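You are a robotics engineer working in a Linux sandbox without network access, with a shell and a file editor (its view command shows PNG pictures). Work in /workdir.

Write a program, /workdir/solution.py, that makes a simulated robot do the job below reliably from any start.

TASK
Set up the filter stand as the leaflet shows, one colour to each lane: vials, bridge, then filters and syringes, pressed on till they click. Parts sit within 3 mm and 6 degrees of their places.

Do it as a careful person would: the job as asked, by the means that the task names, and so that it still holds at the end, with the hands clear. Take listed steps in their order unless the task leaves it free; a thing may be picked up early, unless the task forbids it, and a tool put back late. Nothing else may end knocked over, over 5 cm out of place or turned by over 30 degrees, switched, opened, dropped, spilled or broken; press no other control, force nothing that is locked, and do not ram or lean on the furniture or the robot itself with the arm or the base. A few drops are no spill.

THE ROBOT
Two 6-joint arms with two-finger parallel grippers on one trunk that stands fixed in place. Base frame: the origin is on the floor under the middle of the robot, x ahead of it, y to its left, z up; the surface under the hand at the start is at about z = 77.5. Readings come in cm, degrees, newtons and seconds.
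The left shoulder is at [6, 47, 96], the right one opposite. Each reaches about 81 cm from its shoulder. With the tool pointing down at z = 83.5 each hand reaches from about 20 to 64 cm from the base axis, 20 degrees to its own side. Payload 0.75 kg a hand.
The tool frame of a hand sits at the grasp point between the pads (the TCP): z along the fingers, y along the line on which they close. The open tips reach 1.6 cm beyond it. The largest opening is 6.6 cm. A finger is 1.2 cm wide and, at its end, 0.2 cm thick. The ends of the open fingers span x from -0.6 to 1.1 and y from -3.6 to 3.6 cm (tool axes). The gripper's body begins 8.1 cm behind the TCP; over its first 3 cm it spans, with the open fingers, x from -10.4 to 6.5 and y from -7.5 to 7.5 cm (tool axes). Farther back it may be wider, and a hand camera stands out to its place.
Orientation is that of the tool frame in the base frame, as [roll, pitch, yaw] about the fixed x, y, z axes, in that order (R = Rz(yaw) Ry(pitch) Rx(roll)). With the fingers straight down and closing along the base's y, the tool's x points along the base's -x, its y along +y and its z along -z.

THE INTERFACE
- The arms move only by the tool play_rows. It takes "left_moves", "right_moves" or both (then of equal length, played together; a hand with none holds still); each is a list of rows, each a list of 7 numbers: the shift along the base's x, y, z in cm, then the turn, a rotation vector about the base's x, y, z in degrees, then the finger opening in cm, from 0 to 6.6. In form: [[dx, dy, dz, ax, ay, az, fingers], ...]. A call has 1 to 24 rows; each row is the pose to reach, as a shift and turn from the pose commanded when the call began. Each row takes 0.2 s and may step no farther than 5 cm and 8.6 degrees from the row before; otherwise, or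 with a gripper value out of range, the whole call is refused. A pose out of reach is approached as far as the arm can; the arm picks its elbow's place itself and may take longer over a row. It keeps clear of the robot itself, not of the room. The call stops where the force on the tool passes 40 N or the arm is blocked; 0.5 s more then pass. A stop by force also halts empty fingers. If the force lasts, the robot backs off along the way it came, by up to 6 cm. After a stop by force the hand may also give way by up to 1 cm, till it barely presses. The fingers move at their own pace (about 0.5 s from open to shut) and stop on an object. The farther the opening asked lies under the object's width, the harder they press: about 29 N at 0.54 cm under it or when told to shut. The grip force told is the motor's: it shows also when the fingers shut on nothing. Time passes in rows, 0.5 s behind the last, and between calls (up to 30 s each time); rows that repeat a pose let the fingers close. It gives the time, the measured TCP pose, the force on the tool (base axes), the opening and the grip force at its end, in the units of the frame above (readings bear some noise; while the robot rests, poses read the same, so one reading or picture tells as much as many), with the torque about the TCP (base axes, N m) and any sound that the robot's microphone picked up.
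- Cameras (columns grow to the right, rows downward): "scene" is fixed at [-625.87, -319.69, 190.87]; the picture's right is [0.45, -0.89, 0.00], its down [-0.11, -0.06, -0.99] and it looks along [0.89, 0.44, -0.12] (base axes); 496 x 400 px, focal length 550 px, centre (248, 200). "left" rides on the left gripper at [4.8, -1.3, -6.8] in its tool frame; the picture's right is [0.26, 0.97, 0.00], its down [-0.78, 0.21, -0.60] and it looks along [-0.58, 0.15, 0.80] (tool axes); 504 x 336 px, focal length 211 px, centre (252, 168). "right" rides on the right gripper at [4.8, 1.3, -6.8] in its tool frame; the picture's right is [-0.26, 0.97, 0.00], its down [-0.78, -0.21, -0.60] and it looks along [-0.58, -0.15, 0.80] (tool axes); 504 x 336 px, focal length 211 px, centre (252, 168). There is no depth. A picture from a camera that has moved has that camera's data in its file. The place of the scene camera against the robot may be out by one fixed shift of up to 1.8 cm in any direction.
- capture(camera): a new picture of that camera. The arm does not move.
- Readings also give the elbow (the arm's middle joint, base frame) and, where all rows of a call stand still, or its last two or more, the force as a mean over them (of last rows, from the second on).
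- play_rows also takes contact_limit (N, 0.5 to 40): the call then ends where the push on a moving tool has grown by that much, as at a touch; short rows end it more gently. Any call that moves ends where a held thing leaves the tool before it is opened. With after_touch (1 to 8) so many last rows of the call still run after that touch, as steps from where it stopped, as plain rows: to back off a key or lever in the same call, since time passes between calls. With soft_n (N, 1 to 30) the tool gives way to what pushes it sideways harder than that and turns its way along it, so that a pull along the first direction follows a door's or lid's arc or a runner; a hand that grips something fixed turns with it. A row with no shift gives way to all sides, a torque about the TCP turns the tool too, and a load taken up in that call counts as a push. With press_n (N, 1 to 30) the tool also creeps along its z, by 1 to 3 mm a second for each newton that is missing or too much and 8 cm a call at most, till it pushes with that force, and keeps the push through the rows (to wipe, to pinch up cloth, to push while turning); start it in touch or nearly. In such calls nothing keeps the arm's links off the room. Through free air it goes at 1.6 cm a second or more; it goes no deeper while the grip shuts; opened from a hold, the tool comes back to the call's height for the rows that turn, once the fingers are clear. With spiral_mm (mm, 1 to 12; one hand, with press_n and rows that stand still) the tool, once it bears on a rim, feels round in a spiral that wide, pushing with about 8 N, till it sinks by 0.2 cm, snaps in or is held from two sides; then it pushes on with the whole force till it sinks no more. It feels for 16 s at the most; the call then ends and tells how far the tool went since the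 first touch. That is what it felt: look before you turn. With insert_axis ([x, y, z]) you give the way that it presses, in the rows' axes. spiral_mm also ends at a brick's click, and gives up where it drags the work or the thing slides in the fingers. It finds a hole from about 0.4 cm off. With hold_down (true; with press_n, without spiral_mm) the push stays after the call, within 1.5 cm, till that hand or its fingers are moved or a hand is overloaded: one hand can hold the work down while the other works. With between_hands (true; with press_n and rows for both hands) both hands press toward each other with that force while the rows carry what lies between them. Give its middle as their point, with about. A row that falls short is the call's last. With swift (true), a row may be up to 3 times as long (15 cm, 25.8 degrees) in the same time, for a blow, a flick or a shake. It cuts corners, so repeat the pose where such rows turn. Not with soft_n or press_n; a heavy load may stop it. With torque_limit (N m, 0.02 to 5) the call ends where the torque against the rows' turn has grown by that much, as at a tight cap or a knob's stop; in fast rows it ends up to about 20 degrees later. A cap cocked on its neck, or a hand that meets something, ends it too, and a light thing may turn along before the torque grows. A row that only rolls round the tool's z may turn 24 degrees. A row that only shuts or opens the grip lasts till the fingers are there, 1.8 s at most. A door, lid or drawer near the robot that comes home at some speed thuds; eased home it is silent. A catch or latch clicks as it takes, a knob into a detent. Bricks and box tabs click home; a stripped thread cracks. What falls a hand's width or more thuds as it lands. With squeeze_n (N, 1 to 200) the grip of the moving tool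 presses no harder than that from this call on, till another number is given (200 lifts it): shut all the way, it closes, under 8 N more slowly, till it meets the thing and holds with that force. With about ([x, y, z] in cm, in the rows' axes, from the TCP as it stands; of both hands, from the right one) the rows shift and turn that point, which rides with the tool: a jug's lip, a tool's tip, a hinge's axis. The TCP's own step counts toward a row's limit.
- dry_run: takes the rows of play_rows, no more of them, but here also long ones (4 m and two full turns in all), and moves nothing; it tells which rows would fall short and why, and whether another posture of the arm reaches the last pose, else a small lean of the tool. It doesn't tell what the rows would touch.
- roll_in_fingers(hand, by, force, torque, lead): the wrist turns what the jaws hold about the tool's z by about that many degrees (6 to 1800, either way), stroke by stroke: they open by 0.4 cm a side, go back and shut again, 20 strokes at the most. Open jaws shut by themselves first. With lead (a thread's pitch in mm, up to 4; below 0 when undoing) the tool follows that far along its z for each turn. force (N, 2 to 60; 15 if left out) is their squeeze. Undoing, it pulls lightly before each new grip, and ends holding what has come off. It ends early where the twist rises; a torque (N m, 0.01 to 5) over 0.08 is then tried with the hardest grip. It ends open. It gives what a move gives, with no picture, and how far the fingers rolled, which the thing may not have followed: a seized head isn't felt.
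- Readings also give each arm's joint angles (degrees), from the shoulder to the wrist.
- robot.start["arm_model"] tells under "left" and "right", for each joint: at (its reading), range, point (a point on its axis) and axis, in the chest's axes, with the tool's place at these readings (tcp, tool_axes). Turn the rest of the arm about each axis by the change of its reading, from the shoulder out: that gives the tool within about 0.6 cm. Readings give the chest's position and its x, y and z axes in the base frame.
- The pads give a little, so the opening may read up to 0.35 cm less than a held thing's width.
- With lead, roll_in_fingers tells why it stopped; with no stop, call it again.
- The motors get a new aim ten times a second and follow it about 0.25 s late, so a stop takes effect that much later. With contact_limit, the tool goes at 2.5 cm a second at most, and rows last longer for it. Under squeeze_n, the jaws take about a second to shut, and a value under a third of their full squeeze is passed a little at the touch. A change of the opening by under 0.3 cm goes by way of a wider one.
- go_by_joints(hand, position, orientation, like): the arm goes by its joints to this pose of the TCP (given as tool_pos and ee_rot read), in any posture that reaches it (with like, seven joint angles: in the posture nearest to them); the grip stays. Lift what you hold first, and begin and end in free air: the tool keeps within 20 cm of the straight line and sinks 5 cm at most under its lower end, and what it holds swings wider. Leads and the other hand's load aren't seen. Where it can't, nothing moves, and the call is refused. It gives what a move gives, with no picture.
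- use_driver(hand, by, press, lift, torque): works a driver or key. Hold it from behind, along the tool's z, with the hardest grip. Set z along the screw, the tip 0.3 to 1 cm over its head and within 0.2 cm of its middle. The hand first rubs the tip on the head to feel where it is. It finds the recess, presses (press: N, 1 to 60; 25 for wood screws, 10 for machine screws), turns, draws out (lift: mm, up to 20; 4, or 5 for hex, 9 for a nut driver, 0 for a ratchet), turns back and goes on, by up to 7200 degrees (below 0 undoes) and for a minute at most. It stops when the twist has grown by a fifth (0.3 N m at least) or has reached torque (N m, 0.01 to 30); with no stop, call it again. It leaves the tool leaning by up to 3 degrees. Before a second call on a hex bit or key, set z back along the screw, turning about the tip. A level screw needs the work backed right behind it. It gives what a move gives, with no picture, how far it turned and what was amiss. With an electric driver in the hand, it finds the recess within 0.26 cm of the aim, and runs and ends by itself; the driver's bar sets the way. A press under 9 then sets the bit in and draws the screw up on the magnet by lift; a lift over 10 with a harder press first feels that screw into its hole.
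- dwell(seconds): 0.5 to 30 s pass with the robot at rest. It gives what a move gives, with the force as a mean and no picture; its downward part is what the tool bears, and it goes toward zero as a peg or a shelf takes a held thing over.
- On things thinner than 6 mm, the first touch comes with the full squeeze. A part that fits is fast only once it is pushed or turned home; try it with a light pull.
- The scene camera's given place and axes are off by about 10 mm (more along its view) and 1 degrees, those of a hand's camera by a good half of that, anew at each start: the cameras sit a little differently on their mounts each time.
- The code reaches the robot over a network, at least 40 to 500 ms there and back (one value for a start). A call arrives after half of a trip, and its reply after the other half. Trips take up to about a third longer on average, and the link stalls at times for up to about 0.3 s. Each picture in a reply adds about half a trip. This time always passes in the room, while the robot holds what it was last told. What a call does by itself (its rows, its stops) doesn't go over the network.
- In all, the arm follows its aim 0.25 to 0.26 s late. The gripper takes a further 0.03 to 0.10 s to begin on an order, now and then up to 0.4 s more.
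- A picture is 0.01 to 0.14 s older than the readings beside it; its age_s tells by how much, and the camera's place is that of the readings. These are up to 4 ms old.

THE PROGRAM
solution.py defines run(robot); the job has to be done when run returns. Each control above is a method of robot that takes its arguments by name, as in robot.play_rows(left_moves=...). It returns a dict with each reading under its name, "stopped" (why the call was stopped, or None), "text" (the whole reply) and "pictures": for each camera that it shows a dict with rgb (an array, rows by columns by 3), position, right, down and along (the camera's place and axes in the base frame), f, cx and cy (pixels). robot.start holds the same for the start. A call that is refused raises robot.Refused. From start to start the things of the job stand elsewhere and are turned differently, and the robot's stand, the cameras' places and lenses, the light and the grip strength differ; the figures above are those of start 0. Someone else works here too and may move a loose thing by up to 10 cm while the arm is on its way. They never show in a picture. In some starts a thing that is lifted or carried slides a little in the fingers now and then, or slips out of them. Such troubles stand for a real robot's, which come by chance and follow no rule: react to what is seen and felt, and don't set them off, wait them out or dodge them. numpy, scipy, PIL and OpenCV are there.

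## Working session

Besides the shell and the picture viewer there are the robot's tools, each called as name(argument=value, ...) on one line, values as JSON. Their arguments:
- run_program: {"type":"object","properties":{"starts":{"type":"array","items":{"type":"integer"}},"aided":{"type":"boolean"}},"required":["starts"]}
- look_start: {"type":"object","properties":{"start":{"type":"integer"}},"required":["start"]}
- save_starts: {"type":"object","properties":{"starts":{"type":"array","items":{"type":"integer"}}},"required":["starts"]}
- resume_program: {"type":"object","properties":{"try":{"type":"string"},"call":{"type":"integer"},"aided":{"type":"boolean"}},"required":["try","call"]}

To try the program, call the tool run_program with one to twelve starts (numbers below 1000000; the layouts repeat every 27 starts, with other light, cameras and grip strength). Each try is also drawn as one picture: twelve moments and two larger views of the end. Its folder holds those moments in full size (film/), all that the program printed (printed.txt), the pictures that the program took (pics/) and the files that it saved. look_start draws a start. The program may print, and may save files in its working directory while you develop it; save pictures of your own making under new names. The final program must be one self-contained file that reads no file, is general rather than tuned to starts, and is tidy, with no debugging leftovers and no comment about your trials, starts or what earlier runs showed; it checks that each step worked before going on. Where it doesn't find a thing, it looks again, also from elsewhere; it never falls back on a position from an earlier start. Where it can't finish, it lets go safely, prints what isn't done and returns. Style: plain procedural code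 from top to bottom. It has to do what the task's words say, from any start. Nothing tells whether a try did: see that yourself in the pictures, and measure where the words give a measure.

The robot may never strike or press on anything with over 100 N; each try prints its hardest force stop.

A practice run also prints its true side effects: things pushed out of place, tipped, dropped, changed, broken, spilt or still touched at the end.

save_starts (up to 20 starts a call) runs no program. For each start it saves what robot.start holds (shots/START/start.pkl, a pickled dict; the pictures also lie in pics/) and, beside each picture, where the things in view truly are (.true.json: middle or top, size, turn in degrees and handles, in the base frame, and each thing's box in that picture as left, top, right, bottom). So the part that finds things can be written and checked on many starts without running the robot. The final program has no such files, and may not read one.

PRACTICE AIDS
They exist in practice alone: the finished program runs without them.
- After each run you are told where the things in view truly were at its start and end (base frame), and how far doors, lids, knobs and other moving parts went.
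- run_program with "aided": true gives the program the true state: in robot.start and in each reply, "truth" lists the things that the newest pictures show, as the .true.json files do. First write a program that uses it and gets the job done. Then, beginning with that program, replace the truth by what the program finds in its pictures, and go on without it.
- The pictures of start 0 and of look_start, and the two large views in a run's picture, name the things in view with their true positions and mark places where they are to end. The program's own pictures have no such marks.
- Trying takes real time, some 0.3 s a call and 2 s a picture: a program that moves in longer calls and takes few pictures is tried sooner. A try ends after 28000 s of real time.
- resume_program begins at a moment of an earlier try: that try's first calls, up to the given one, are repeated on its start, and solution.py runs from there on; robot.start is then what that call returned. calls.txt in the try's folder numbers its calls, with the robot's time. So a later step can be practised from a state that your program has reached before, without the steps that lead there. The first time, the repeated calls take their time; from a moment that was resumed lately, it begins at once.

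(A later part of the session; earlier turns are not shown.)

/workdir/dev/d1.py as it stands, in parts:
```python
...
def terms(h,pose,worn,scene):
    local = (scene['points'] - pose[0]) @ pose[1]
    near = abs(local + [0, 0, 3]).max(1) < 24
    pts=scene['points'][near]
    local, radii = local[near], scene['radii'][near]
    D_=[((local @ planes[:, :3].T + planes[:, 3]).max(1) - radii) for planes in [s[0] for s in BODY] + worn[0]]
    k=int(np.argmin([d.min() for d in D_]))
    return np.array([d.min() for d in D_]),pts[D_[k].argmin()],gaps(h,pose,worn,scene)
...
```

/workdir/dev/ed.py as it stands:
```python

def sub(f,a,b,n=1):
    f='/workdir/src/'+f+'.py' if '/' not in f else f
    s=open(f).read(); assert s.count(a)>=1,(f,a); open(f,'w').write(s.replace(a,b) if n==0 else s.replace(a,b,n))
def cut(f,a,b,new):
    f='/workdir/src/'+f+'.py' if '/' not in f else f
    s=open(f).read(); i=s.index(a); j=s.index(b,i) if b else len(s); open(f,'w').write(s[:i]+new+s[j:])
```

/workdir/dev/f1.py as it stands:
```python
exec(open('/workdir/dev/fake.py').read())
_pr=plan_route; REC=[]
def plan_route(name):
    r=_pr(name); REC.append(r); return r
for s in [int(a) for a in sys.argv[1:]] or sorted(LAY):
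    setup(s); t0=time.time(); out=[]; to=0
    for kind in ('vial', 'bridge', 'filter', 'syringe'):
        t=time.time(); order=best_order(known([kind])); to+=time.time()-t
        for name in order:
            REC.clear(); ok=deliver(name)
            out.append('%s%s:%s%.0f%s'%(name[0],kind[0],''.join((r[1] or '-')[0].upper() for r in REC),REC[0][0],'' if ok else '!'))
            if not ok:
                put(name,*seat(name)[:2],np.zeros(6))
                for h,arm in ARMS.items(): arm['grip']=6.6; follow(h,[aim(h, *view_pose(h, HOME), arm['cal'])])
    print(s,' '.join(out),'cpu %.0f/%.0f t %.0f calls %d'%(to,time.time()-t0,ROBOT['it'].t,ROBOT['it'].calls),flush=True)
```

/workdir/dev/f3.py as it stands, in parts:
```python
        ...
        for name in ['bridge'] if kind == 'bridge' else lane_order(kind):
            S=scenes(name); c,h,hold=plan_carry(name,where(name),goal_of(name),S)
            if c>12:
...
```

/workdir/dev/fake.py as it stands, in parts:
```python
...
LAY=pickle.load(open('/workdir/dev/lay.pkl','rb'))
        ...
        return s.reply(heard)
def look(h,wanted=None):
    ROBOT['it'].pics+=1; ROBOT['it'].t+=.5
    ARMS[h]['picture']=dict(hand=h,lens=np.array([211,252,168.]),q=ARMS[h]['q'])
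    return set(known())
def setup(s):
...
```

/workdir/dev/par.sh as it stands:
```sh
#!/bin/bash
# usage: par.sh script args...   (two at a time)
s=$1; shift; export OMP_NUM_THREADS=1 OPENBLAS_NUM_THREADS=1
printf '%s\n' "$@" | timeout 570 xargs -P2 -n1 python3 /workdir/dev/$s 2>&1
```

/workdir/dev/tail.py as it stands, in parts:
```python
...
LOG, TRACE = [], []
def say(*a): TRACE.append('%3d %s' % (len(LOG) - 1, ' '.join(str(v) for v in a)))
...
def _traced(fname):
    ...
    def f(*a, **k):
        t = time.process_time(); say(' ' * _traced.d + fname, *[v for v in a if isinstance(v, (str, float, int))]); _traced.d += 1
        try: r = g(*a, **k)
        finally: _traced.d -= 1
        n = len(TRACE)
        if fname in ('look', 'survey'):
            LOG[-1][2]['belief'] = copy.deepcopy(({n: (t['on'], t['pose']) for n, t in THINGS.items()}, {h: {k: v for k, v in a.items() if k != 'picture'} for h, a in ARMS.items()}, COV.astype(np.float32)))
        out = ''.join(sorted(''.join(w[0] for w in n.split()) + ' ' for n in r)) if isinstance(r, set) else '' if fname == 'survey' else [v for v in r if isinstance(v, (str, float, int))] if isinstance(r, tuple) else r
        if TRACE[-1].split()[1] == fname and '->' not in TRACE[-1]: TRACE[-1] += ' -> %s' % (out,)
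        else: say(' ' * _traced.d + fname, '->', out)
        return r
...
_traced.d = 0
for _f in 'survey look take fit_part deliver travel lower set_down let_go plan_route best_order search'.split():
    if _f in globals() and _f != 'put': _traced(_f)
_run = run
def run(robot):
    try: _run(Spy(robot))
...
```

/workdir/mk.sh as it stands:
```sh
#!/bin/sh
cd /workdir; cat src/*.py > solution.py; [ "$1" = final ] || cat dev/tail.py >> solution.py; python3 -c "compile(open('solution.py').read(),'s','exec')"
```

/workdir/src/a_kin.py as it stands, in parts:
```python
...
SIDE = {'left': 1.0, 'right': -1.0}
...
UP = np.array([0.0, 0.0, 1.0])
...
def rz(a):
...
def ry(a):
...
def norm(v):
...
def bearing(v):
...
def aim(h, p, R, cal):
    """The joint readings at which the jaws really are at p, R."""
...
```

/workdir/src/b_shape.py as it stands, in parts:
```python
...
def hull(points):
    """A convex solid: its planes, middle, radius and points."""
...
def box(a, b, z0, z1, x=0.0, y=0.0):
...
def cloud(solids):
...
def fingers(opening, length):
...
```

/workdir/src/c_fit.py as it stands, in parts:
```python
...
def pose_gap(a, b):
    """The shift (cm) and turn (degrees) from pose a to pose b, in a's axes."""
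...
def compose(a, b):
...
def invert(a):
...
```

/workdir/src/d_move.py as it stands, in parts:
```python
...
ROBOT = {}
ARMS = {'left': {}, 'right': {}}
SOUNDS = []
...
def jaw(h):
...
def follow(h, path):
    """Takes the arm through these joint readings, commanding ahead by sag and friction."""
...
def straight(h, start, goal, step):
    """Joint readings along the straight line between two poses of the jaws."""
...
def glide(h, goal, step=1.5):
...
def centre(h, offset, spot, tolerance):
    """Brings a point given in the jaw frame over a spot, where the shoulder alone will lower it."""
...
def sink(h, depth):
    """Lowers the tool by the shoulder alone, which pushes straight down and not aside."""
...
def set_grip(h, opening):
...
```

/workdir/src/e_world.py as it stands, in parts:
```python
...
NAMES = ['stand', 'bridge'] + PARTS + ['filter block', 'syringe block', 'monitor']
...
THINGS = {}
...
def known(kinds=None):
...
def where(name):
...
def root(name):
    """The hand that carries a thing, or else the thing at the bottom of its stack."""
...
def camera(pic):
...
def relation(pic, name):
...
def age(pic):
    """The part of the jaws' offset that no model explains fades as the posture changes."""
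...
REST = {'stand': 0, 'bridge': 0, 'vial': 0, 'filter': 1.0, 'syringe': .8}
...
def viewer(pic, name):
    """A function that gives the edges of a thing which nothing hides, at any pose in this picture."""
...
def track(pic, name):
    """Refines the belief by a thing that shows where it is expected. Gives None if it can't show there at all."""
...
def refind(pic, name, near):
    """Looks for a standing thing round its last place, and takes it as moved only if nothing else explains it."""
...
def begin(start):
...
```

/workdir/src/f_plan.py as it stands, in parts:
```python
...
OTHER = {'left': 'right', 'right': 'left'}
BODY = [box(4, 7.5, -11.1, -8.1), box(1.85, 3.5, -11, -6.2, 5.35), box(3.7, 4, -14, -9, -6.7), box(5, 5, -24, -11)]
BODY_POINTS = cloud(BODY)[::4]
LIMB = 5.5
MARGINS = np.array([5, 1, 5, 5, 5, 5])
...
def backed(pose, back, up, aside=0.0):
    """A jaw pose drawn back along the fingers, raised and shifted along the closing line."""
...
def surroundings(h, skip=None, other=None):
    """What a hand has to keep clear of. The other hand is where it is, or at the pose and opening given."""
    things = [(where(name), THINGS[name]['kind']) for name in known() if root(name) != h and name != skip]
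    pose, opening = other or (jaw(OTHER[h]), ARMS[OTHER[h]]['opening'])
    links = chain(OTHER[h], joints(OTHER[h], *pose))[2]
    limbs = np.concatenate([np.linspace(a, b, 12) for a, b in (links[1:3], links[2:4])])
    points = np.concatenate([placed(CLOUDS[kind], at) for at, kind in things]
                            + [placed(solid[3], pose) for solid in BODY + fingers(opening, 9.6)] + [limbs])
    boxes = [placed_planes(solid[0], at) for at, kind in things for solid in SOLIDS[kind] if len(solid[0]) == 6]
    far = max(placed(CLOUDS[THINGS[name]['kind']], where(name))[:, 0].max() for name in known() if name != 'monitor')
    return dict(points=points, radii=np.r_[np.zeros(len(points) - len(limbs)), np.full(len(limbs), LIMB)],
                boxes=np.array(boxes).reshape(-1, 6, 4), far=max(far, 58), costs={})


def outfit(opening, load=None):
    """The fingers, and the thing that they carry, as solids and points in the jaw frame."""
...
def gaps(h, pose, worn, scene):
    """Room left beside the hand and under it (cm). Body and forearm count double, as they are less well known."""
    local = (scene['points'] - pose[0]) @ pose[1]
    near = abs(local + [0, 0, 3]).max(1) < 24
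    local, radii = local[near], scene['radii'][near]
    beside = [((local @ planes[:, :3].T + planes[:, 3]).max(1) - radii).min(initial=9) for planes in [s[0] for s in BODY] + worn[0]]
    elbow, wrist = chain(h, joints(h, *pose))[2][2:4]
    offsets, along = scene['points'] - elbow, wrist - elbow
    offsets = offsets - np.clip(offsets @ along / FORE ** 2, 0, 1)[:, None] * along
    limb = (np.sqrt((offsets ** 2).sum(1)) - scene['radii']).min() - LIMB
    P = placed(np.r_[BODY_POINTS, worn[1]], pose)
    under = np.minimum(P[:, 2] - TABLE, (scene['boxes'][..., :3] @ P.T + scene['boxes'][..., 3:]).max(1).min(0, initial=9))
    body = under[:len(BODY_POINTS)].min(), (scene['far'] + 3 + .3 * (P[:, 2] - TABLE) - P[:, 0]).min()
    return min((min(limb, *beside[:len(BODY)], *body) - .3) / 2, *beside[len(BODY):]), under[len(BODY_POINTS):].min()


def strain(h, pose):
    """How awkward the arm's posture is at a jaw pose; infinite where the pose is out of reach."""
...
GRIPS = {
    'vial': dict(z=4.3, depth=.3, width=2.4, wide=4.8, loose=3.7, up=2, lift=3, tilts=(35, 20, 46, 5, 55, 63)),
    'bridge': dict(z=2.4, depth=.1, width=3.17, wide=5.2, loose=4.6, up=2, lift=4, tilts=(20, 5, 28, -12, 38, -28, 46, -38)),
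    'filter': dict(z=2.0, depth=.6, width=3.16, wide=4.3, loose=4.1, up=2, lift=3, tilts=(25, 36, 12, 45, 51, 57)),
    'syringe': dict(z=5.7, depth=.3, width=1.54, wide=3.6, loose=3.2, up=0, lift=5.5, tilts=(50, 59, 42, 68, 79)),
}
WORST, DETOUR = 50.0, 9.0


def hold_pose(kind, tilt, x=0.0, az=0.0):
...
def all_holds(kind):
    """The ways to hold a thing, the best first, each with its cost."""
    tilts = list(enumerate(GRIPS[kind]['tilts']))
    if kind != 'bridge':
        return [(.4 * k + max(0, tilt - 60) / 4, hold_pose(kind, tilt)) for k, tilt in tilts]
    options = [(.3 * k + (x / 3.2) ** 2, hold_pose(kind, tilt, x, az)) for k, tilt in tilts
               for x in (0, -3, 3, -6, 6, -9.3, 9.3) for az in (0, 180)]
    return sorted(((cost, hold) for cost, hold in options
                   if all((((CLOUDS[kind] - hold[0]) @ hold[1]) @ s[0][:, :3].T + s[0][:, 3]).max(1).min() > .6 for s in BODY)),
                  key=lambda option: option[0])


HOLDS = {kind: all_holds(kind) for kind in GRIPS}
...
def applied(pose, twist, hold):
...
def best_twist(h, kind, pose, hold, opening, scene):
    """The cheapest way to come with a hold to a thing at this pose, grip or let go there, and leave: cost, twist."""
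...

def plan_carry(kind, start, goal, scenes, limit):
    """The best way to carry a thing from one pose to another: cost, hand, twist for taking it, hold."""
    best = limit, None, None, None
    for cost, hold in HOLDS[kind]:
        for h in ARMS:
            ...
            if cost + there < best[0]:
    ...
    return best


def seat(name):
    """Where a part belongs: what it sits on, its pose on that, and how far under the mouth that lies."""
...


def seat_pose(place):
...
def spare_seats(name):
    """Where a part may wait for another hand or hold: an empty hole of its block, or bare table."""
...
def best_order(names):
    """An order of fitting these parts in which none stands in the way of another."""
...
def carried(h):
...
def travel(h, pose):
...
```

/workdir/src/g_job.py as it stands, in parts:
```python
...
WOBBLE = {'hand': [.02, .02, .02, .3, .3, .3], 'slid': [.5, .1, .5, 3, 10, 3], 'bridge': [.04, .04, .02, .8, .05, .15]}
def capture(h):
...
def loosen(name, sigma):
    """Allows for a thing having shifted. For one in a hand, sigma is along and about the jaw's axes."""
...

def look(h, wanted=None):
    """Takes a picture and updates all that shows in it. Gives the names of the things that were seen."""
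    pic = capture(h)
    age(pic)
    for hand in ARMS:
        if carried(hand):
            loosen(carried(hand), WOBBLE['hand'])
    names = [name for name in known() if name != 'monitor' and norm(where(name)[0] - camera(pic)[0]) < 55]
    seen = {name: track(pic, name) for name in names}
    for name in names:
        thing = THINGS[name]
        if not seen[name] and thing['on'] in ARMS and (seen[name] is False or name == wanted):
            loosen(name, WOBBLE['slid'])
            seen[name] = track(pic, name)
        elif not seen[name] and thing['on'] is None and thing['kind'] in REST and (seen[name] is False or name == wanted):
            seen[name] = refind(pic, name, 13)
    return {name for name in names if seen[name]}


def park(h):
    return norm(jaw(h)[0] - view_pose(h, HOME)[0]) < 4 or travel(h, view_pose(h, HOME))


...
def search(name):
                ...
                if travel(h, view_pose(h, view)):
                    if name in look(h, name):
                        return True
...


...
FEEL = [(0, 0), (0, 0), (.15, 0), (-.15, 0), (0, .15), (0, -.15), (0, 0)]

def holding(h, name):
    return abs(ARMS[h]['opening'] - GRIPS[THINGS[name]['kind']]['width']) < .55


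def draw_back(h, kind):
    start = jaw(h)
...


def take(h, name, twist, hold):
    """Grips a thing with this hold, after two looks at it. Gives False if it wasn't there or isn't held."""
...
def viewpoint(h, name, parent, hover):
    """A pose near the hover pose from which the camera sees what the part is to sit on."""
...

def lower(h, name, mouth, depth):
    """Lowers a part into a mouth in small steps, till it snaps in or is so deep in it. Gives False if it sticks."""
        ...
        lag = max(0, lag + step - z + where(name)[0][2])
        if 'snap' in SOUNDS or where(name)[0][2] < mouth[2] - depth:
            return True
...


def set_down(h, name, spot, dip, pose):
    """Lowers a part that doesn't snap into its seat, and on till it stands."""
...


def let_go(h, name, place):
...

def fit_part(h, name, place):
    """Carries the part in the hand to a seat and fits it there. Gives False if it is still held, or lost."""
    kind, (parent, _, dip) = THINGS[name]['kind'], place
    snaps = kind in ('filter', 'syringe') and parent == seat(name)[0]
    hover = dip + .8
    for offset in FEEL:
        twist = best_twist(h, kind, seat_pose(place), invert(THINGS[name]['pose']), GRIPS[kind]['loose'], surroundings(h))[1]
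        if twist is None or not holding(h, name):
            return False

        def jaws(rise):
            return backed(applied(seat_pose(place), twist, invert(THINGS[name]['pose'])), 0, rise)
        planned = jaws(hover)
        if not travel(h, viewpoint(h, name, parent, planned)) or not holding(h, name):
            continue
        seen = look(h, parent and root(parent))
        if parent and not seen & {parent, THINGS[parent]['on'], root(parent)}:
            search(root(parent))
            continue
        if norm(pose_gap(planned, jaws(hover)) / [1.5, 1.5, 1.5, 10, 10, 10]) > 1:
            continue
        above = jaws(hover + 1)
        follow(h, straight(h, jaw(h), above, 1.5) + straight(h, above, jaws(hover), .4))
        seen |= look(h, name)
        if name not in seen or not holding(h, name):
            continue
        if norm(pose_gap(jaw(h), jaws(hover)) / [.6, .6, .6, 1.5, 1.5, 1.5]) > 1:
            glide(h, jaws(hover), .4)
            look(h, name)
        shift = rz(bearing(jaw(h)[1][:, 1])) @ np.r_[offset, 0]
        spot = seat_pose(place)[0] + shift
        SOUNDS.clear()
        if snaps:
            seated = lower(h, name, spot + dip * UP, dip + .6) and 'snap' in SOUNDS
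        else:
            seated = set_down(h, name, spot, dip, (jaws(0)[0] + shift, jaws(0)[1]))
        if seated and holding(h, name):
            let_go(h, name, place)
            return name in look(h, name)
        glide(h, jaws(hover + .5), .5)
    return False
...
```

View /workdir/view/a.png

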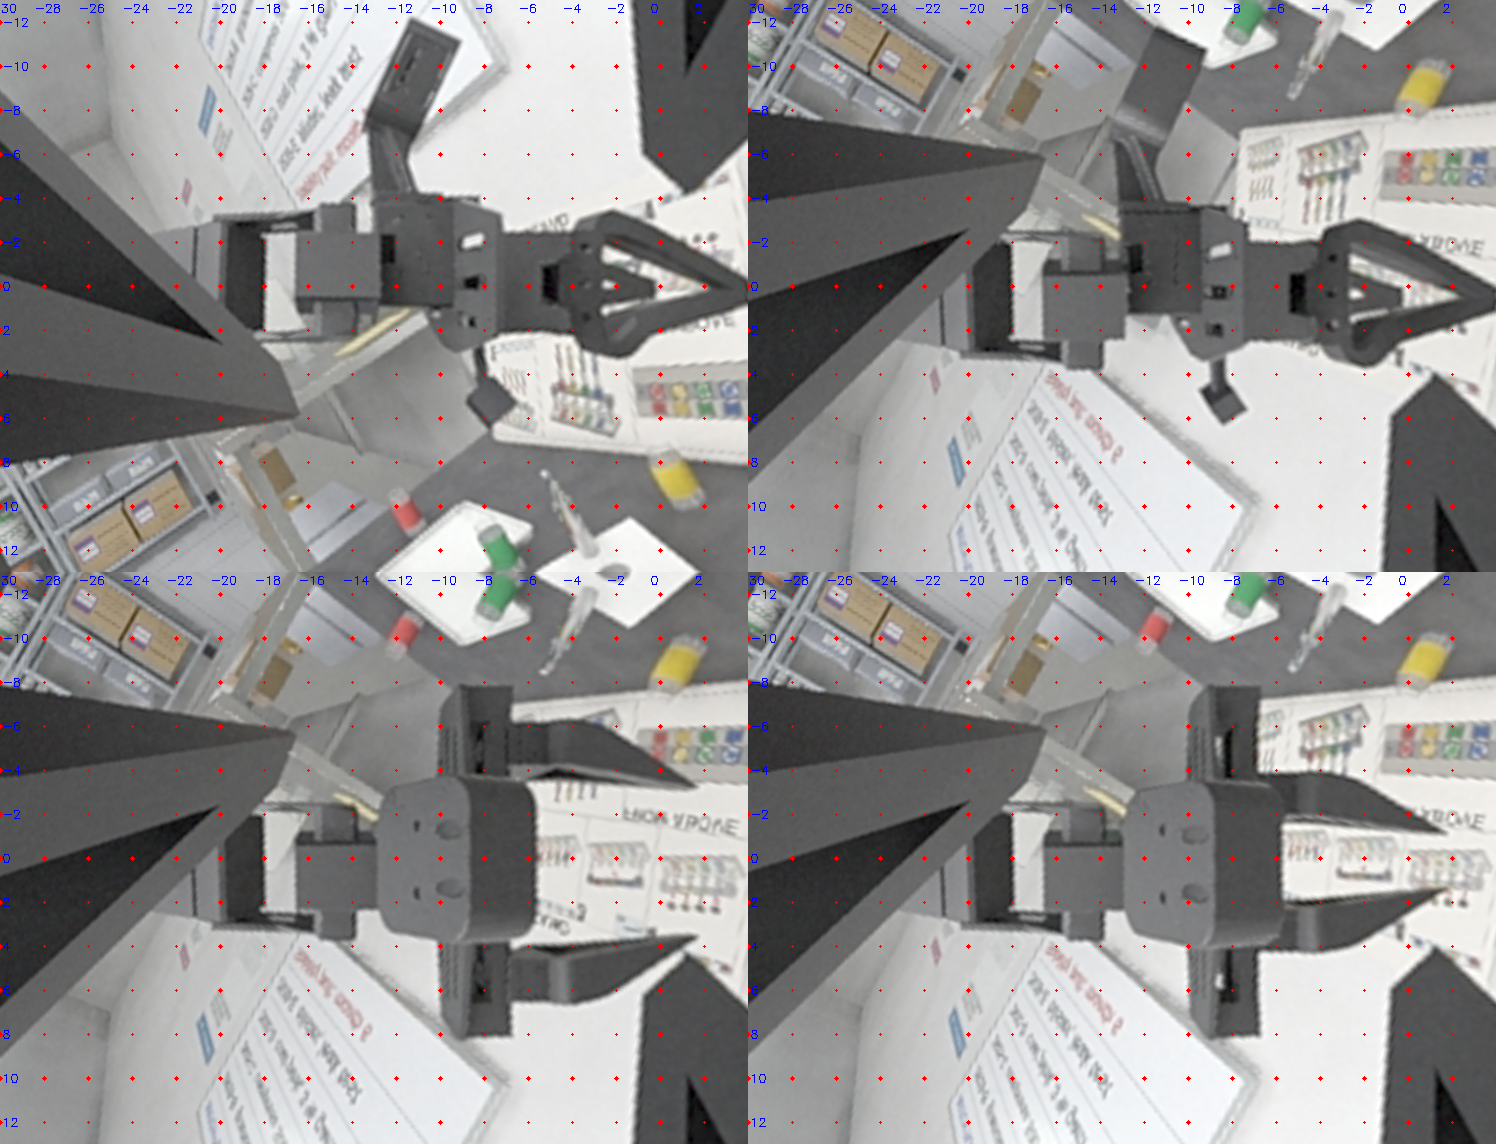

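```bash
cd /workdir && grep -l "pop" runs/*/printed.txt runs/*/calls.txt runs/*/trace.txt 2>/dev/null; for r in runs/01[0-9]_start5 runs/02[01]_start5; do echo $r; grep -h "heard" $r/printed.txt | tail -1 | cut -c1-400; done; ls dev; ls
```

```text
runs/015_start5/printed.txt
runs/020_start5/printed.txt
runs/010_start5
runs/011_start5
runs/012_start5
   in bridge [ 2.61 -0.06  3.05] ('filter', [45.2, -4.4, 88.9], -55.0, 2) ['heard']
runs/013_start5
KeyError: 'heard'
runs/014_start5
runs/015_start5
runs/016_start5
runs/017_start5
runs/018_start5
runs/019_start5
runs/020_start5
runs/021_start5
a2.py
a3.py
a4.py
an.py
ba.py
base.py
beliefs.py
body_run.py
c1.pkl
c1.py
d1.py
d2.py
d3.py
d4.py
dims.pkl
dims.py
e1.py
e2.py
e3.py
ed.py
f1.py
f2.py
f3.py
f4.py
f5.py
f6.py
fake.py
ffit.pkl
ffit.py
ffit0.pkl
hue.py
kfit.py
kin.py
lay.pkl
lay2.py
layouts.py
lib.py
logs.py
mk.sh
mon.pkl
mont.py
ov.py
par.sh
s1.py
show.py
stiff.py
t1.py
t10.py
t11.py
t12.py
t2.py
t3.py
t4.py
t5.py
t6.py
t7.py
t8.py
t9.py
tail.py
v_base.py
wrap.py
x1.py
x2.py
x3.py
x4.py
x5.py
x6.py
x7.py
x8.py
x9.py
x_base.py
x_vis.py
z1.py
z2.py
z3.py
dev
mk.sh
pics
runs
shots
solution.py
src
start0
view
```

```bash
cd /workdir && grep -n -B14 -A12 "pop" runs/015_start5/printed.txt | cut -c1-220 | head -70; echo ------; grep -n -B10 -A22 "pop" runs/020_start5/printed.txt | cut -c1-220 | head -90
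```

```text
1-124  t 166.2 err [-0.14  0.05  1.14] [-1.09 -0.29 -0.6 ] q-qc [-0.46  0.79  0.11  8.22 -1.1  -8.37] F [8.6, -9.5, -5.2] []
2-125  t 167.3 err [ 0.06  0.13 -0.02] [-0.2   0.16 -0.2 ] q-qc [-0.08  3.01  0.11  0.27  0.32 -0.23] F [3.3, 4.8, -4.7] []
3-126  t 168.9 err [ 0.01 -0.07 -0.08] [ 0.02 -0.   -0.19] q-qc [ 0.15  2.28  0.06 -0.14  0.26  0.29] F [6.0, 11.2, -2.3] []
4-  fit syringe 61 0.48 pos [42.34 -9.13 91.2 ] d [0.1  0.12 0.06] [-0.18 -0.41  0.  ] sd [0.01 0.01 0.01 0.04 0.13 0.01]
5-  fit filter 46 0.87 pos [45.23 -4.5  87.46] d [0.02 0.03 0.17] [-0.04  0.32 -0.  ] sd [0.04 0.05 0.04 0.34 0.35 0.01]
6-134  settled 4 [ 0.02 -0.05 -0.06] [ 0.08  0.2  -0.01]
7-OFF 0.3 [-0.01  0.26  3.09] [0.12 0.2  2.81] ('syringe', [45.2, -4.1, 96.3], -72.0, 1) ('bridge', [45.5, -2.0, 86.4], -97.0, 0) None [-5.0, -7.8, 9.5] [-0.01 -1.13 -0.18 -0.84 -0.16  0.23]
8-  fit syringe 60 0.47 pos [44.95 -4.27 91.38] d [-0.07 -0.02  0.01] [-0.15  0.68  0.  ] sd [0.01 0.01 0.   0.05 0.12 0.01]
9-145  settled 4 [-0.05 -0.1  -0.07] [ 0.05  0.13 -0.17]
10:OFF 0.25 [-0.1   0.19  3.08] [-0.09 -0.07  2.14] ('syringe', [45.1, -4.4, 95.7], -73.0, 1) ('bridge', [45.5, -2.0, 86.4], -97.0, 0) snap, pop [-4.3, -7.8, 7.8] [-0.13 -0.67  0.09 -0.79 -0.19  0.01]
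11-  fit syringe 58 0.45 pos [45.19 -4.56 89.57] d [ 0.01  0.02 -0.01] [ 0.21  0.18 -0.  ] sd [0.01 0.01 0.01 0.05 0.14 0.01]
12-[-0.07 -0.05  2.13]
------
1:147 side 0.15 [-0.2  -0.2   2.17] ([45.1, -4.6, 95.7], -73.0, 0) ([45.1, -4.6, 88.9], -55.0, 0) ([45.4, -2.1, 86.4], -97.0, 0) ([45.5, -2.0, 82.5], -97.0, 0) pop [6.5, 12.8, -2.5]
2-148 back [-0.15 -0.13  2.27] ([45.2, -4.5, 95.8], -73.0, 0) ([45.2, -4.5, 89.0], -55.0, 0) ([45.4, -2.1, 86.4], -97.0, 0) ([45.5, -2.0, 82.5], -97.0, 0) None [-5.4, -10.8, 0.6]
3-149 lift [-0.27  0.09 11.27] ([45.0, -4.5, 104.8], -73.0, 0) ([45.0, -4.5, 98.1], -55.0, 0) ([45.4, -2.1, 86.4], -97.0, 0) ([45.5, -2.0, 82.5], -97.0, 0) None [0.9, 0.7, -6.4]
4-153  settled 2 [-0.03 -0.02 -0.2 ] [-0.06  0.16  0.11]
5-154 press [-0.23 -0.16  2.64] ([45.1, -4.6, 96.2], -73.0, 1) ([45.1, -4.6, 89.4], -55.0, 0) ([45.4, -2.1, 86.4], -97.0, 0) ([45.5, -2.0, 82.5], -97.0, 0) None [-4.2, -7.5, -0.3]
6-155 press [-0.19 -0.21  2.26] ([45.2, -4.6, 95.8], -73.0, 1) ([45.2, -4.6, 89.0], -56.0, 1) ([45.4, -2.1, 86.4], -97.0, 0) ([45.5, -2.0, 82.5], -97.0, 0) None [-2.1, -2.4, 4.2]
7-156 press [-0.2  -0.19  2.16] ([45.2, -4.5, 95.7], -73.0, 0) ([45.2, -4.6, 88.9], -56.0, 0) ([45.4, -2.1, 86.4], -97.0, 0) ([45.5, -2.0, 82.5], -97.0, 0) snap [-4.3, -5.7, 4.0]
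```

```bash
cd /workdir && cp -r src dev/src_025 && cat > dev/e4.py <<'EOF'
exec(open('/workdir/dev/ed.py').read())
cut('f_plan',"BODY = [box","LIMB =",'''LENS = np.array(list(itertools.product((-1, 1), repeat=3))) @ ry(-36).T + [5.3, 0, -7.85]
BODY = {h: [box(2.9, 7.5, -11.4, -8.1, -.2), hull(np.r_[LENS, [[2.6, 0, -8], [2.6, 0, -10]]] - [0, 1.4 * SIDE[h], 0]),
            box(4, 2.6, -13.6, -9, -7), box(3.8, 3.8, -23, -11)] for h in SIDE}
BODY_POINTS = {h: np.r_[cloud(BODY[h])[::4], BODY[h][1][3]] for h in SIDE}
''')
sub('f_plan','LIMB = 5.5','LIMB = 5.0')
sub('f_plan','for solid in BODY + fingers','for solid in BODY[OTHER[h]] + fingers')
sub('f_plan',"for planes in [s[0] for s in BODY] + worn[0]]","for planes in [s[0] for s in BODY[h]] + worn[0]]")
sub('f_plan',"np.r_[BODY_POINTS, worn[1]]","np.r_[worn[1], BODY_POINTS[h]]")
sub('f_plan',"under[:len(BODY_POINTS)].min()","under[len(worn[1]):].min()")
sub('f_plan',"*beside[:len(BODY)], *body) - .3) / 2, *beside[len(BODY):]), under[len(BODY_POINTS):].min()","*beside[:4], *body) - .3) / 2, *beside[4:]), under[:len(worn[1])].min()")
sub('f_plan',"> .6 for s in BODY)),","> .6\n                          for h in SIDE for s in BODY[h])),")
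sub('f_plan',"tilts=(35, 20, 46, 5, 55, 63)","tilts=(35, 20, 46, 5, 55, 41, 28, 63)")
# failures steer the planner to other holds
cut('f_plan','def plan_carry','def seat(','''def plan_carry(name, start, goal, scenes, limit):
    """The best way to carry a thing from one pose to another: cost, hand, twist for taking it, number of the hold."""
    kind, best = THINGS[name]['kind'], (limit, None, None, None)
    for (k, (cost, hold)), h in itertools.product(enumerate(HOLDS[kind]), ARMS):
        cost += 4 * FAILURES.count((name, h, k))
        cost += best_twist(h, kind, goal, hold, GRIPS[kind]['loose'], scenes[h])[0] if cost < best[0] else np.inf
        if cost < best[0]:
            here, twist = best_twist(h, kind, start, hold, GRIPS[kind]['wide'], scenes[h])
            if cost + here < best[0]:
                best = cost + here, h, twist, k
    return best


''')
sub('f_plan','plan_carry(kind,','plan_carry(name,',0)
sub('f_plan',"WORST, DETOUR = 50.0, 9.0\n","WORST, DETOUR = 50.0, 9.0\nFAILURES = []\n")
cut('g_job','def take(','def lower(','''def viewpoints(h, target, near, rises):
    """Poses by the given one from which the camera sees the target: the best first, and no two alike."""
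    arm, now = ARMS[h], ARMS[h]['q']
    worn, scene, level = outfit(arm['grip'] or arm['opening'], carried(h)), surroundings(h), np.cross(near[1][:, 1], UP)
    options = []
    for back, aside, up, nod in itertools.product((0, 3, 5.5, 8), (0, -3, 3), rises, (0, 12, 24, 36)):
        pose = near[0] - back * level + aside * near[1][:, 1] + up * UP, near[1] @ ry(nod)
        cost = 2 * norm(pose[0] - near[0]) + nod + strain(h, pose)
        if cost < 2 * WORST:
            options.append((cost, cost, None, pose))
    given = []
    while options:
        options.sort(key=lambda option: option[0])
        _, cost, count, pose = options.pop(0)
        if any(norm(pose_gap(pose, other) / [4, 4, 4, 20, 20, 20]) < 1 for other in given):
            continue
        if count is not None:
            given.append(pose)
            yield pose
        elif min(gaps(h, pose, worn, scene)) > .8:
            now, arm['q'] = arm['q'], aim(h, *pose, arm['cal'])
            pic = dict(arm['picture'], q=arm['q'], fingers=fingers(arm['grip'] or arm['opening'], 7.5))
            count = len(viewer(pic, target)(relation(pic, target)[0])[0]) if target else 70
            arm['q'] = now
            options.append((cost + max(0, 70 - count), cost, count, pose))


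def sight(h, target, near, rises):
    """Looks at a thing, or at the stack that it tops, from up to three places by a pose. Gives False if none shows it."""
    wanted = {target} if target in (None, 'bridge') or not carried(h) else {target, THINGS[target]['on'], root(target)}
    for pose in itertools.islice(viewpoints(h, target, near, rises), 3):
        if travel(h, pose) and wanted & (look(h, target and root(target)) | {None}) - {target and None}:
            return True
    return False


''')
EOF
echo
```

```text
(no output)
```

```bash
cd /workdir && python3 - <<'EOF'
s=open('dev/e4.py').read()
s=s[:s.index("cut('g_job','def take('")]
open('dev/e4.py','w').write(s)
EOF
python3 dev/e4.py && cat > dev/e5.py <<'EOF'
exec(open('/workdir/dev/ed.py').read())
cut('g_job','def look(','def park(','''def look(h, wanted=None):
    """Takes a picture and updates all that shows in it. Tells of each thing: seen, missing (False) or out of sight (None)."""
    pic = capture(h)
    age(pic)
    for hand in ARMS:
        if carried(hand):
            loosen(carried(hand), WOBBLE['hand'])
    seen = dict.fromkeys(NAMES)
    names = [name for name in known() if name != 'monitor' and norm(where(name)[0] - camera(pic)[0]) < 55]
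    seen.update({name: track(pic, name) for name in names})
    for name in names:
        thing = THINGS[name]
        if not seen[name] and thing['on'] in ARMS and (seen[name] is False or name == wanted):
            loosen(name, WOBBLE['slid'])
            seen[name] = track(pic, name)
        elif not seen[name] and thing['on'] is None and thing['kind'] in REST and (seen[name] is False or name == wanted):
            seen[name] = refind(pic, name, 13) or seen[name]
    return seen


''')
sub('g_job',"if name in look(h, name):","if look(h, name)[name]:")
cut('g_job','def holding(','def draw_back(','''def holding(h):
    return ARMS[h]['opening'] > .4


''')
cut('g_job','def take(','def lower(','''def viewpoint(h, target, near, rises, tried):
    """A pose by the given one, and unlike those tried, from which the camera sees the target."""
    arm, now = ARMS[h], ARMS[h]['q']
    opening, level = arm['grip'] or arm['opening'], np.cross(near[1][:, 1], UP)
    worn, scene = outfit(opening, carried(h)), surroundings(h)
    best = -3 * WORST, None
    for back, aside, up, nod in itertools.product((0, 3, 5.5, 8), (0, -3, 3), rises, (0, 12, 24, 36)):
        pose = near[0] - back * level + aside * near[1][:, 1] + up * UP, near[1] @ ry(nod)
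        cost = 2 * norm(pose[0] - near[0]) + nod + strain(h, pose)
        cost += 60 * sum(norm(pose_gap(pose, other) / [4, 4, 4, 20, 20, 20]) < 1 for other in tried)
        if -cost > best[0] and min(gaps(h, pose, worn, scene)) > .8:
            arm['q'] = aim(h, *pose, arm['cal'])
            pic = dict(arm['picture'], q=arm['q'], fingers=fingers(opening, 7.5))
            count = len(viewer(pic, target)(relation(pic, target)[0])[0])
            best = max(best, (min(count - 60, 0) - cost, pose), key=lambda option: option[0])
    arm['q'] = now
    return best[1]


def sight(h, target, near, rises):
    """Looks from up to three places by a pose till the target shows. Gives the names of the things that were seen."""
    tried, seen = [], set()
    while len(tried) < 3 and target not in seen:
        tried.append(viewpoint(h, target, near, rises, tried))
        if tried[-1] is None:
            break
        if travel(h, tried[-1]):
            seen |= {name for name, shown in look(h, root(target)).items() if shown}
    return seen


def unmoved(planned, pose):
    return norm(pose_gap(planned, pose) / [1.8, 1.8, 1.8, 10, 10, 10]) < 1


def take(h, name, twist, hold):
    """Grips a thing with this hold, after two looks at it. Gives False if it wasn't there or isn't held."""
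    kind = THINGS[name]['kind']
    grip, planned = GRIPS[kind], applied(where(name), twist, hold)
    ARMS[h]['grip'] = grip['wide']
    if name not in sight(h, name, backed(planned, 3, 0), (6, 9)):
        search(name)
        return False
    grasp = applied(where(name), twist, hold)
    if not unmoved(planned, grasp) or not travel(h, backed(grasp, 4, grip['up'])) or look(h, name)[name] is False:
        return False
    grasp = applied(where(name), twist, hold)
    if not unmoved(planned, grasp):
        return False
    near, above = backed(grasp, 1, .3 + grip['up'] / 6), backed(grasp, 0, .25)
    if follow(h, straight(h, jaw(h), near, 1) + straight(h, near, above, .4)):
        centre(h, np.zeros(3), grasp[0], .12)
        for _ in range(2):
            if jaw(h)[0][2] - grasp[0][2] > .1:
                sink(h, min(.6, jaw(h)[0][2] - grasp[0][2]))
        pose = compose(invert(jaw(h)), where(name))
        set_grip(h, 0)
        if abs(ARMS[h]['opening'] - grip['width']) < .55:
            pose[0][1] -= (pose[0] + pose[1] @ twist @ (hold[0] + hold[1] @ [.25, 0, grip['depth']]))[1]
            put(name, h, pose, np.full(6, .01))
            loosen(name, [.15, .03, .15, 1.5, 3, 1.5])
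            glide(h, backed(jaw(h), 0, grip['lift']), .8)
            return True
        set_grip(h, grip['wide'])
    draw_back(h, kind)
    return False


''')
sub('g_job',"    lag = 0\n","    lag, snaps = 0, SOUNDS.count('snap')\n")
sub('g_job',"if 'snap' in SOUNDS or where(name)[0][2] < mouth[2] - depth:","if SOUNDS.count('snap') > snaps or where(name)[0][2] < mouth[2] - depth:")
sub('g_job','def set_down(','''def snap_in(h, name, spot, dip, hover):
    """Presses a part on till it clicks. Where a joint under it pops meanwhile, that is drawn apart and pressed home again."""
    for _ in range(4):
        snaps = SOUNDS.count('snap')
        lower(h, name, spot + dip * UP, dip + .6)
        if SOUNDS.count('snap') == snaps or SOUNDS.count('snap') > SOUNDS.count('pop'):
            break
        glide(h, hover, .4)
    return SOUNDS.count('snap') > SOUNDS.count('pop')


def set_down(''')
cut('g_job','def fit_part(',None,'''def fit_part(h, name, place):
    """Carries the part in the hand to a seat and fits it there. Gives False if it is still held, or lost."""
    kind, (parent, _, dip) = THINGS[name]['kind'], place
    hover = dip + .8
    SOUNDS.clear()
    for offset in FEEL:
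        twist = best_twist(h, kind, seat_pose(place), invert(THINGS[name]['pose']), GRIPS[kind]['loose'], surroundings(h))[1]
        if twist is None or not holding(h):
            return False

        def jaws(rise):
            return backed(applied(seat_pose(place), twist, invert(THINGS[name]['pose'])), 0, rise)
        planned = jaws(hover)
        if parent and not sight(h, parent, planned, (4, 8) if kind == 'vial' else (1.5, 4)) & {parent, THINGS[parent]['on'], root(parent)}:
            if holding(h):
                search(root(parent))
            continue
        if not holding(h) or not unmoved(planned, jaws(hover)) or not (parent or travel(h, jaws(4))):
            continue
        above = jaws(hover + 1)
        follow(h, straight(h, jaw(h), above, 1.5) + straight(h, above, jaws(hover), .4))
        if not holding(h) or not look(h, name)[name] or not unmoved(planned, jaws(hover)):
            continue
        if norm(pose_gap(jaw(h), jaws(hover)) / [.6, .6, .6, 1.5, 1.5, 1.5]) > 1:
            glide(h, jaws(hover), .4)
            look(h, name)
        shift = rz(bearing(jaw(h)[1][:, 1])) @ np.r_[offset, 0]
        spot = seat_pose(place)[0] + shift
        if kind in ('filter', 'syringe') and parent == seat(name)[0]:
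            seated = snap_in(h, name, spot, dip, jaws(hover))
        else:
            seated = set_down(h, name, spot, dip, (jaws(0)[0] + shift, jaws(0)[1]))
        if seated and holding(h):
            let_go(h, name, place)
            if not look(h, name)[name] and name not in sight(h, name, jaw(h), (2, 5)):
                search(name)
            return True
        glide(h, jaws(hover + .5), .5)
    return False


def put_away(h, name):
    """Frees the hand of a part that wouldn't go to its seat."""
    kind, scene = THINGS[name]['kind'], surroundings(h)
    places = (place for place in spare_seats(name)[:80]
              if best_twist(h, kind, seat_pose(place), invert(THINGS[name]['pose']), GRIPS[kind]['loose'], scene)[1] is not None)
    if not any(holding(h) and fit_part(h, name, place) for place in itertools.islice(places, 2)):
        THINGS[name].update(on=None, pose=None)
        set_grip(h, GRIPS[kind]['wide'])


def deliver(name):
    """One carry of a part toward its seat."""
    cost, h, twist, k, place = plan_route(name)
    if h is not None:
        park(OTHER[h])
        if take(h, name, twist, HOLDS[THINGS[name]['kind']][k][1]):
            if fit_part(h, name, place):
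                return
            put_away(h, name)
    FAILURES.append((name, h, k))


def unfinished(kind):
    return [name for name in NAMES if THINGS[name]['kind'] == kind and THINGS[name]['on'] != seat(name)[0]]


def failures(name):
    return sum(failure[0] == name for failure in FAILURES)


def run(robot):
    ROBOT['it'] = robot
    begin(robot.start)
    survey()
    for _ in range(45):
        step = next(filter(None, map(unfinished, GRIPS)), [])
        names = [name for name in step if failures(name) < 5]
        if not names or failures('stand') > 1:
            break
        missing = [name for name in ['stand'] + names if name not in known()]
        if not missing:
            deliver(min(best_order(names), key=lambda name: failures(name) // 2))
        elif not search(missing[0]):
            FAILURES.extend([(missing[0], None, None)] * 3)
    for h in ARMS:
        park(h)
    left = [name for kind in GRIPS for name in unfinished(kind)]
    print('Not fitted: ' + ', '.join(left) if left else 'The filter stand is set up.')
''')
sub('dev/tail.py',"for n in r)) if isinstance(r, set)","for n in r)) if isinstance(r, set) else ' '.join(''.join(w[0] for w in n.split()) + '!' * (not v) for n, v in r.items() if v is not None) if isinstance(r, dict)")
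sub('dev/tail.py',"'survey look take fit_part deliver travel lower set_down let_go plan_route best_order search'","'survey look take fit_part deliver lower set_down snap_in put_away plan_route best_order search'")
sub('dev/tail.py',"_run = run\n","""_travel = travel
def travel(h, pose):
    r = _travel(h, pose)
    if not r: say('   travel FAILED', h, pose[0])
    return r
_put = put
def put(name, on, pose, sigma):
    if on is None and 'belief' in str([k for r in LOG[:30] for k in r[2]]): say('   put', name, pose[0], 'was', where(name)[0] if THINGS[name]['pose'] is not None else None)
    _put(name, on, pose, sigma)
_run = run
""")
sub('dev/fake.py',"return set(known())","return {n: n in known() or None for n in NAMES}")
open('/workdir/dev/f1.py','w').write('''exec(open('/workdir/dev/fake.py').read())
_d=deliver; _pr=plan_route; REC=[]; OUT=[]
def plan_route(name):
    r=_pr(name); REC.append(r); return r
def deliver(name):
    n=len(FAILURES); _d(name); r=REC[-1]; w=name.split()
    OUT.append('%s:%s%.0f%s%s'%(''.join(v[0] for v in w),(r[1] or '-')[0].upper(),r[0],'' if r[4][0]==seat(name)[0] else '>','!'*(len(FAILURES)-n)))
def search(name): OUT.append('SEARCH'); return True
def survey(): pass
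def begin_(s): pass
for s in [int(a) for a in sys.argv[1:]] or sorted(LAY):
    setup(s); t0=time.time(); OUT.clear(); FAILURES.clear()
    for h in ARMS: look(h)
    _b=begin; begin=begin_; run(ROBOT['it']); begin=_b
    print(s,' '.join(OUT),'cpu %.0f t %.0f calls %d'%(time.time()-t0,ROBOT['it'].t,ROBOT['it'].calls),flush=True)
''')
EOF
python3 dev/e5.py && ./mk.sh && dev/par.sh f1.py 1 4 6 19 25 7 | grep -v "is set up"
```

```text
4 rv:L0 gv:L0 yv:L0 bv:L1 b:L0 rf:R1 yf:R3 bf:R8 gf:R5 bs:R23 gs:R2 ys:R1 rs:R1 cpu 31 t 566 calls 247
1 bv:R1 gv:L3 rv:R6 yv:L3 b:L12> b:R3 bf:R0 gf:R1 yf:R1 rf:R2 rs:R1 ys:R1 bs:R1 gs:R7 cpu 34 t 623 calls 274
6 yv:L0 bv:L0 rv:L0 gv:L1 b:L8 rf:L0 gf:L1 bf:L1 yf:L4 gs:L1 bs:R11 ys:R12> ys:L1 rs:R11> rs:L1 cpu 30 t 672 calls 310
25 rv:L0 yv:L0 gv:L0 bv:L1 b:L0 gf:L0 yf:R4 rf:L3 bf:R10> bf:L1 bs:R25 gs:R7 ys:R3 rs:R2 cpu 35 t 622 calls 273
19 yv:R0 bv:L1 rv:L26> rv:R1 gv:L4 b:R2 rf:R0 yf:R1 gf:R1 bf:R1 rs:R1 ys:R1 bs:R1 gs:R7 cpu 82 t 608 calls 272
7 yv:L0 bv:L1 rv:L9 gv:L1 b:R11> b:L1 yf:R2 rf:R3 bf:R3 gf:R4 gs:R1 bs:R5 ys:R2 rs:R2 cpu 29 t 629 calls 267
```

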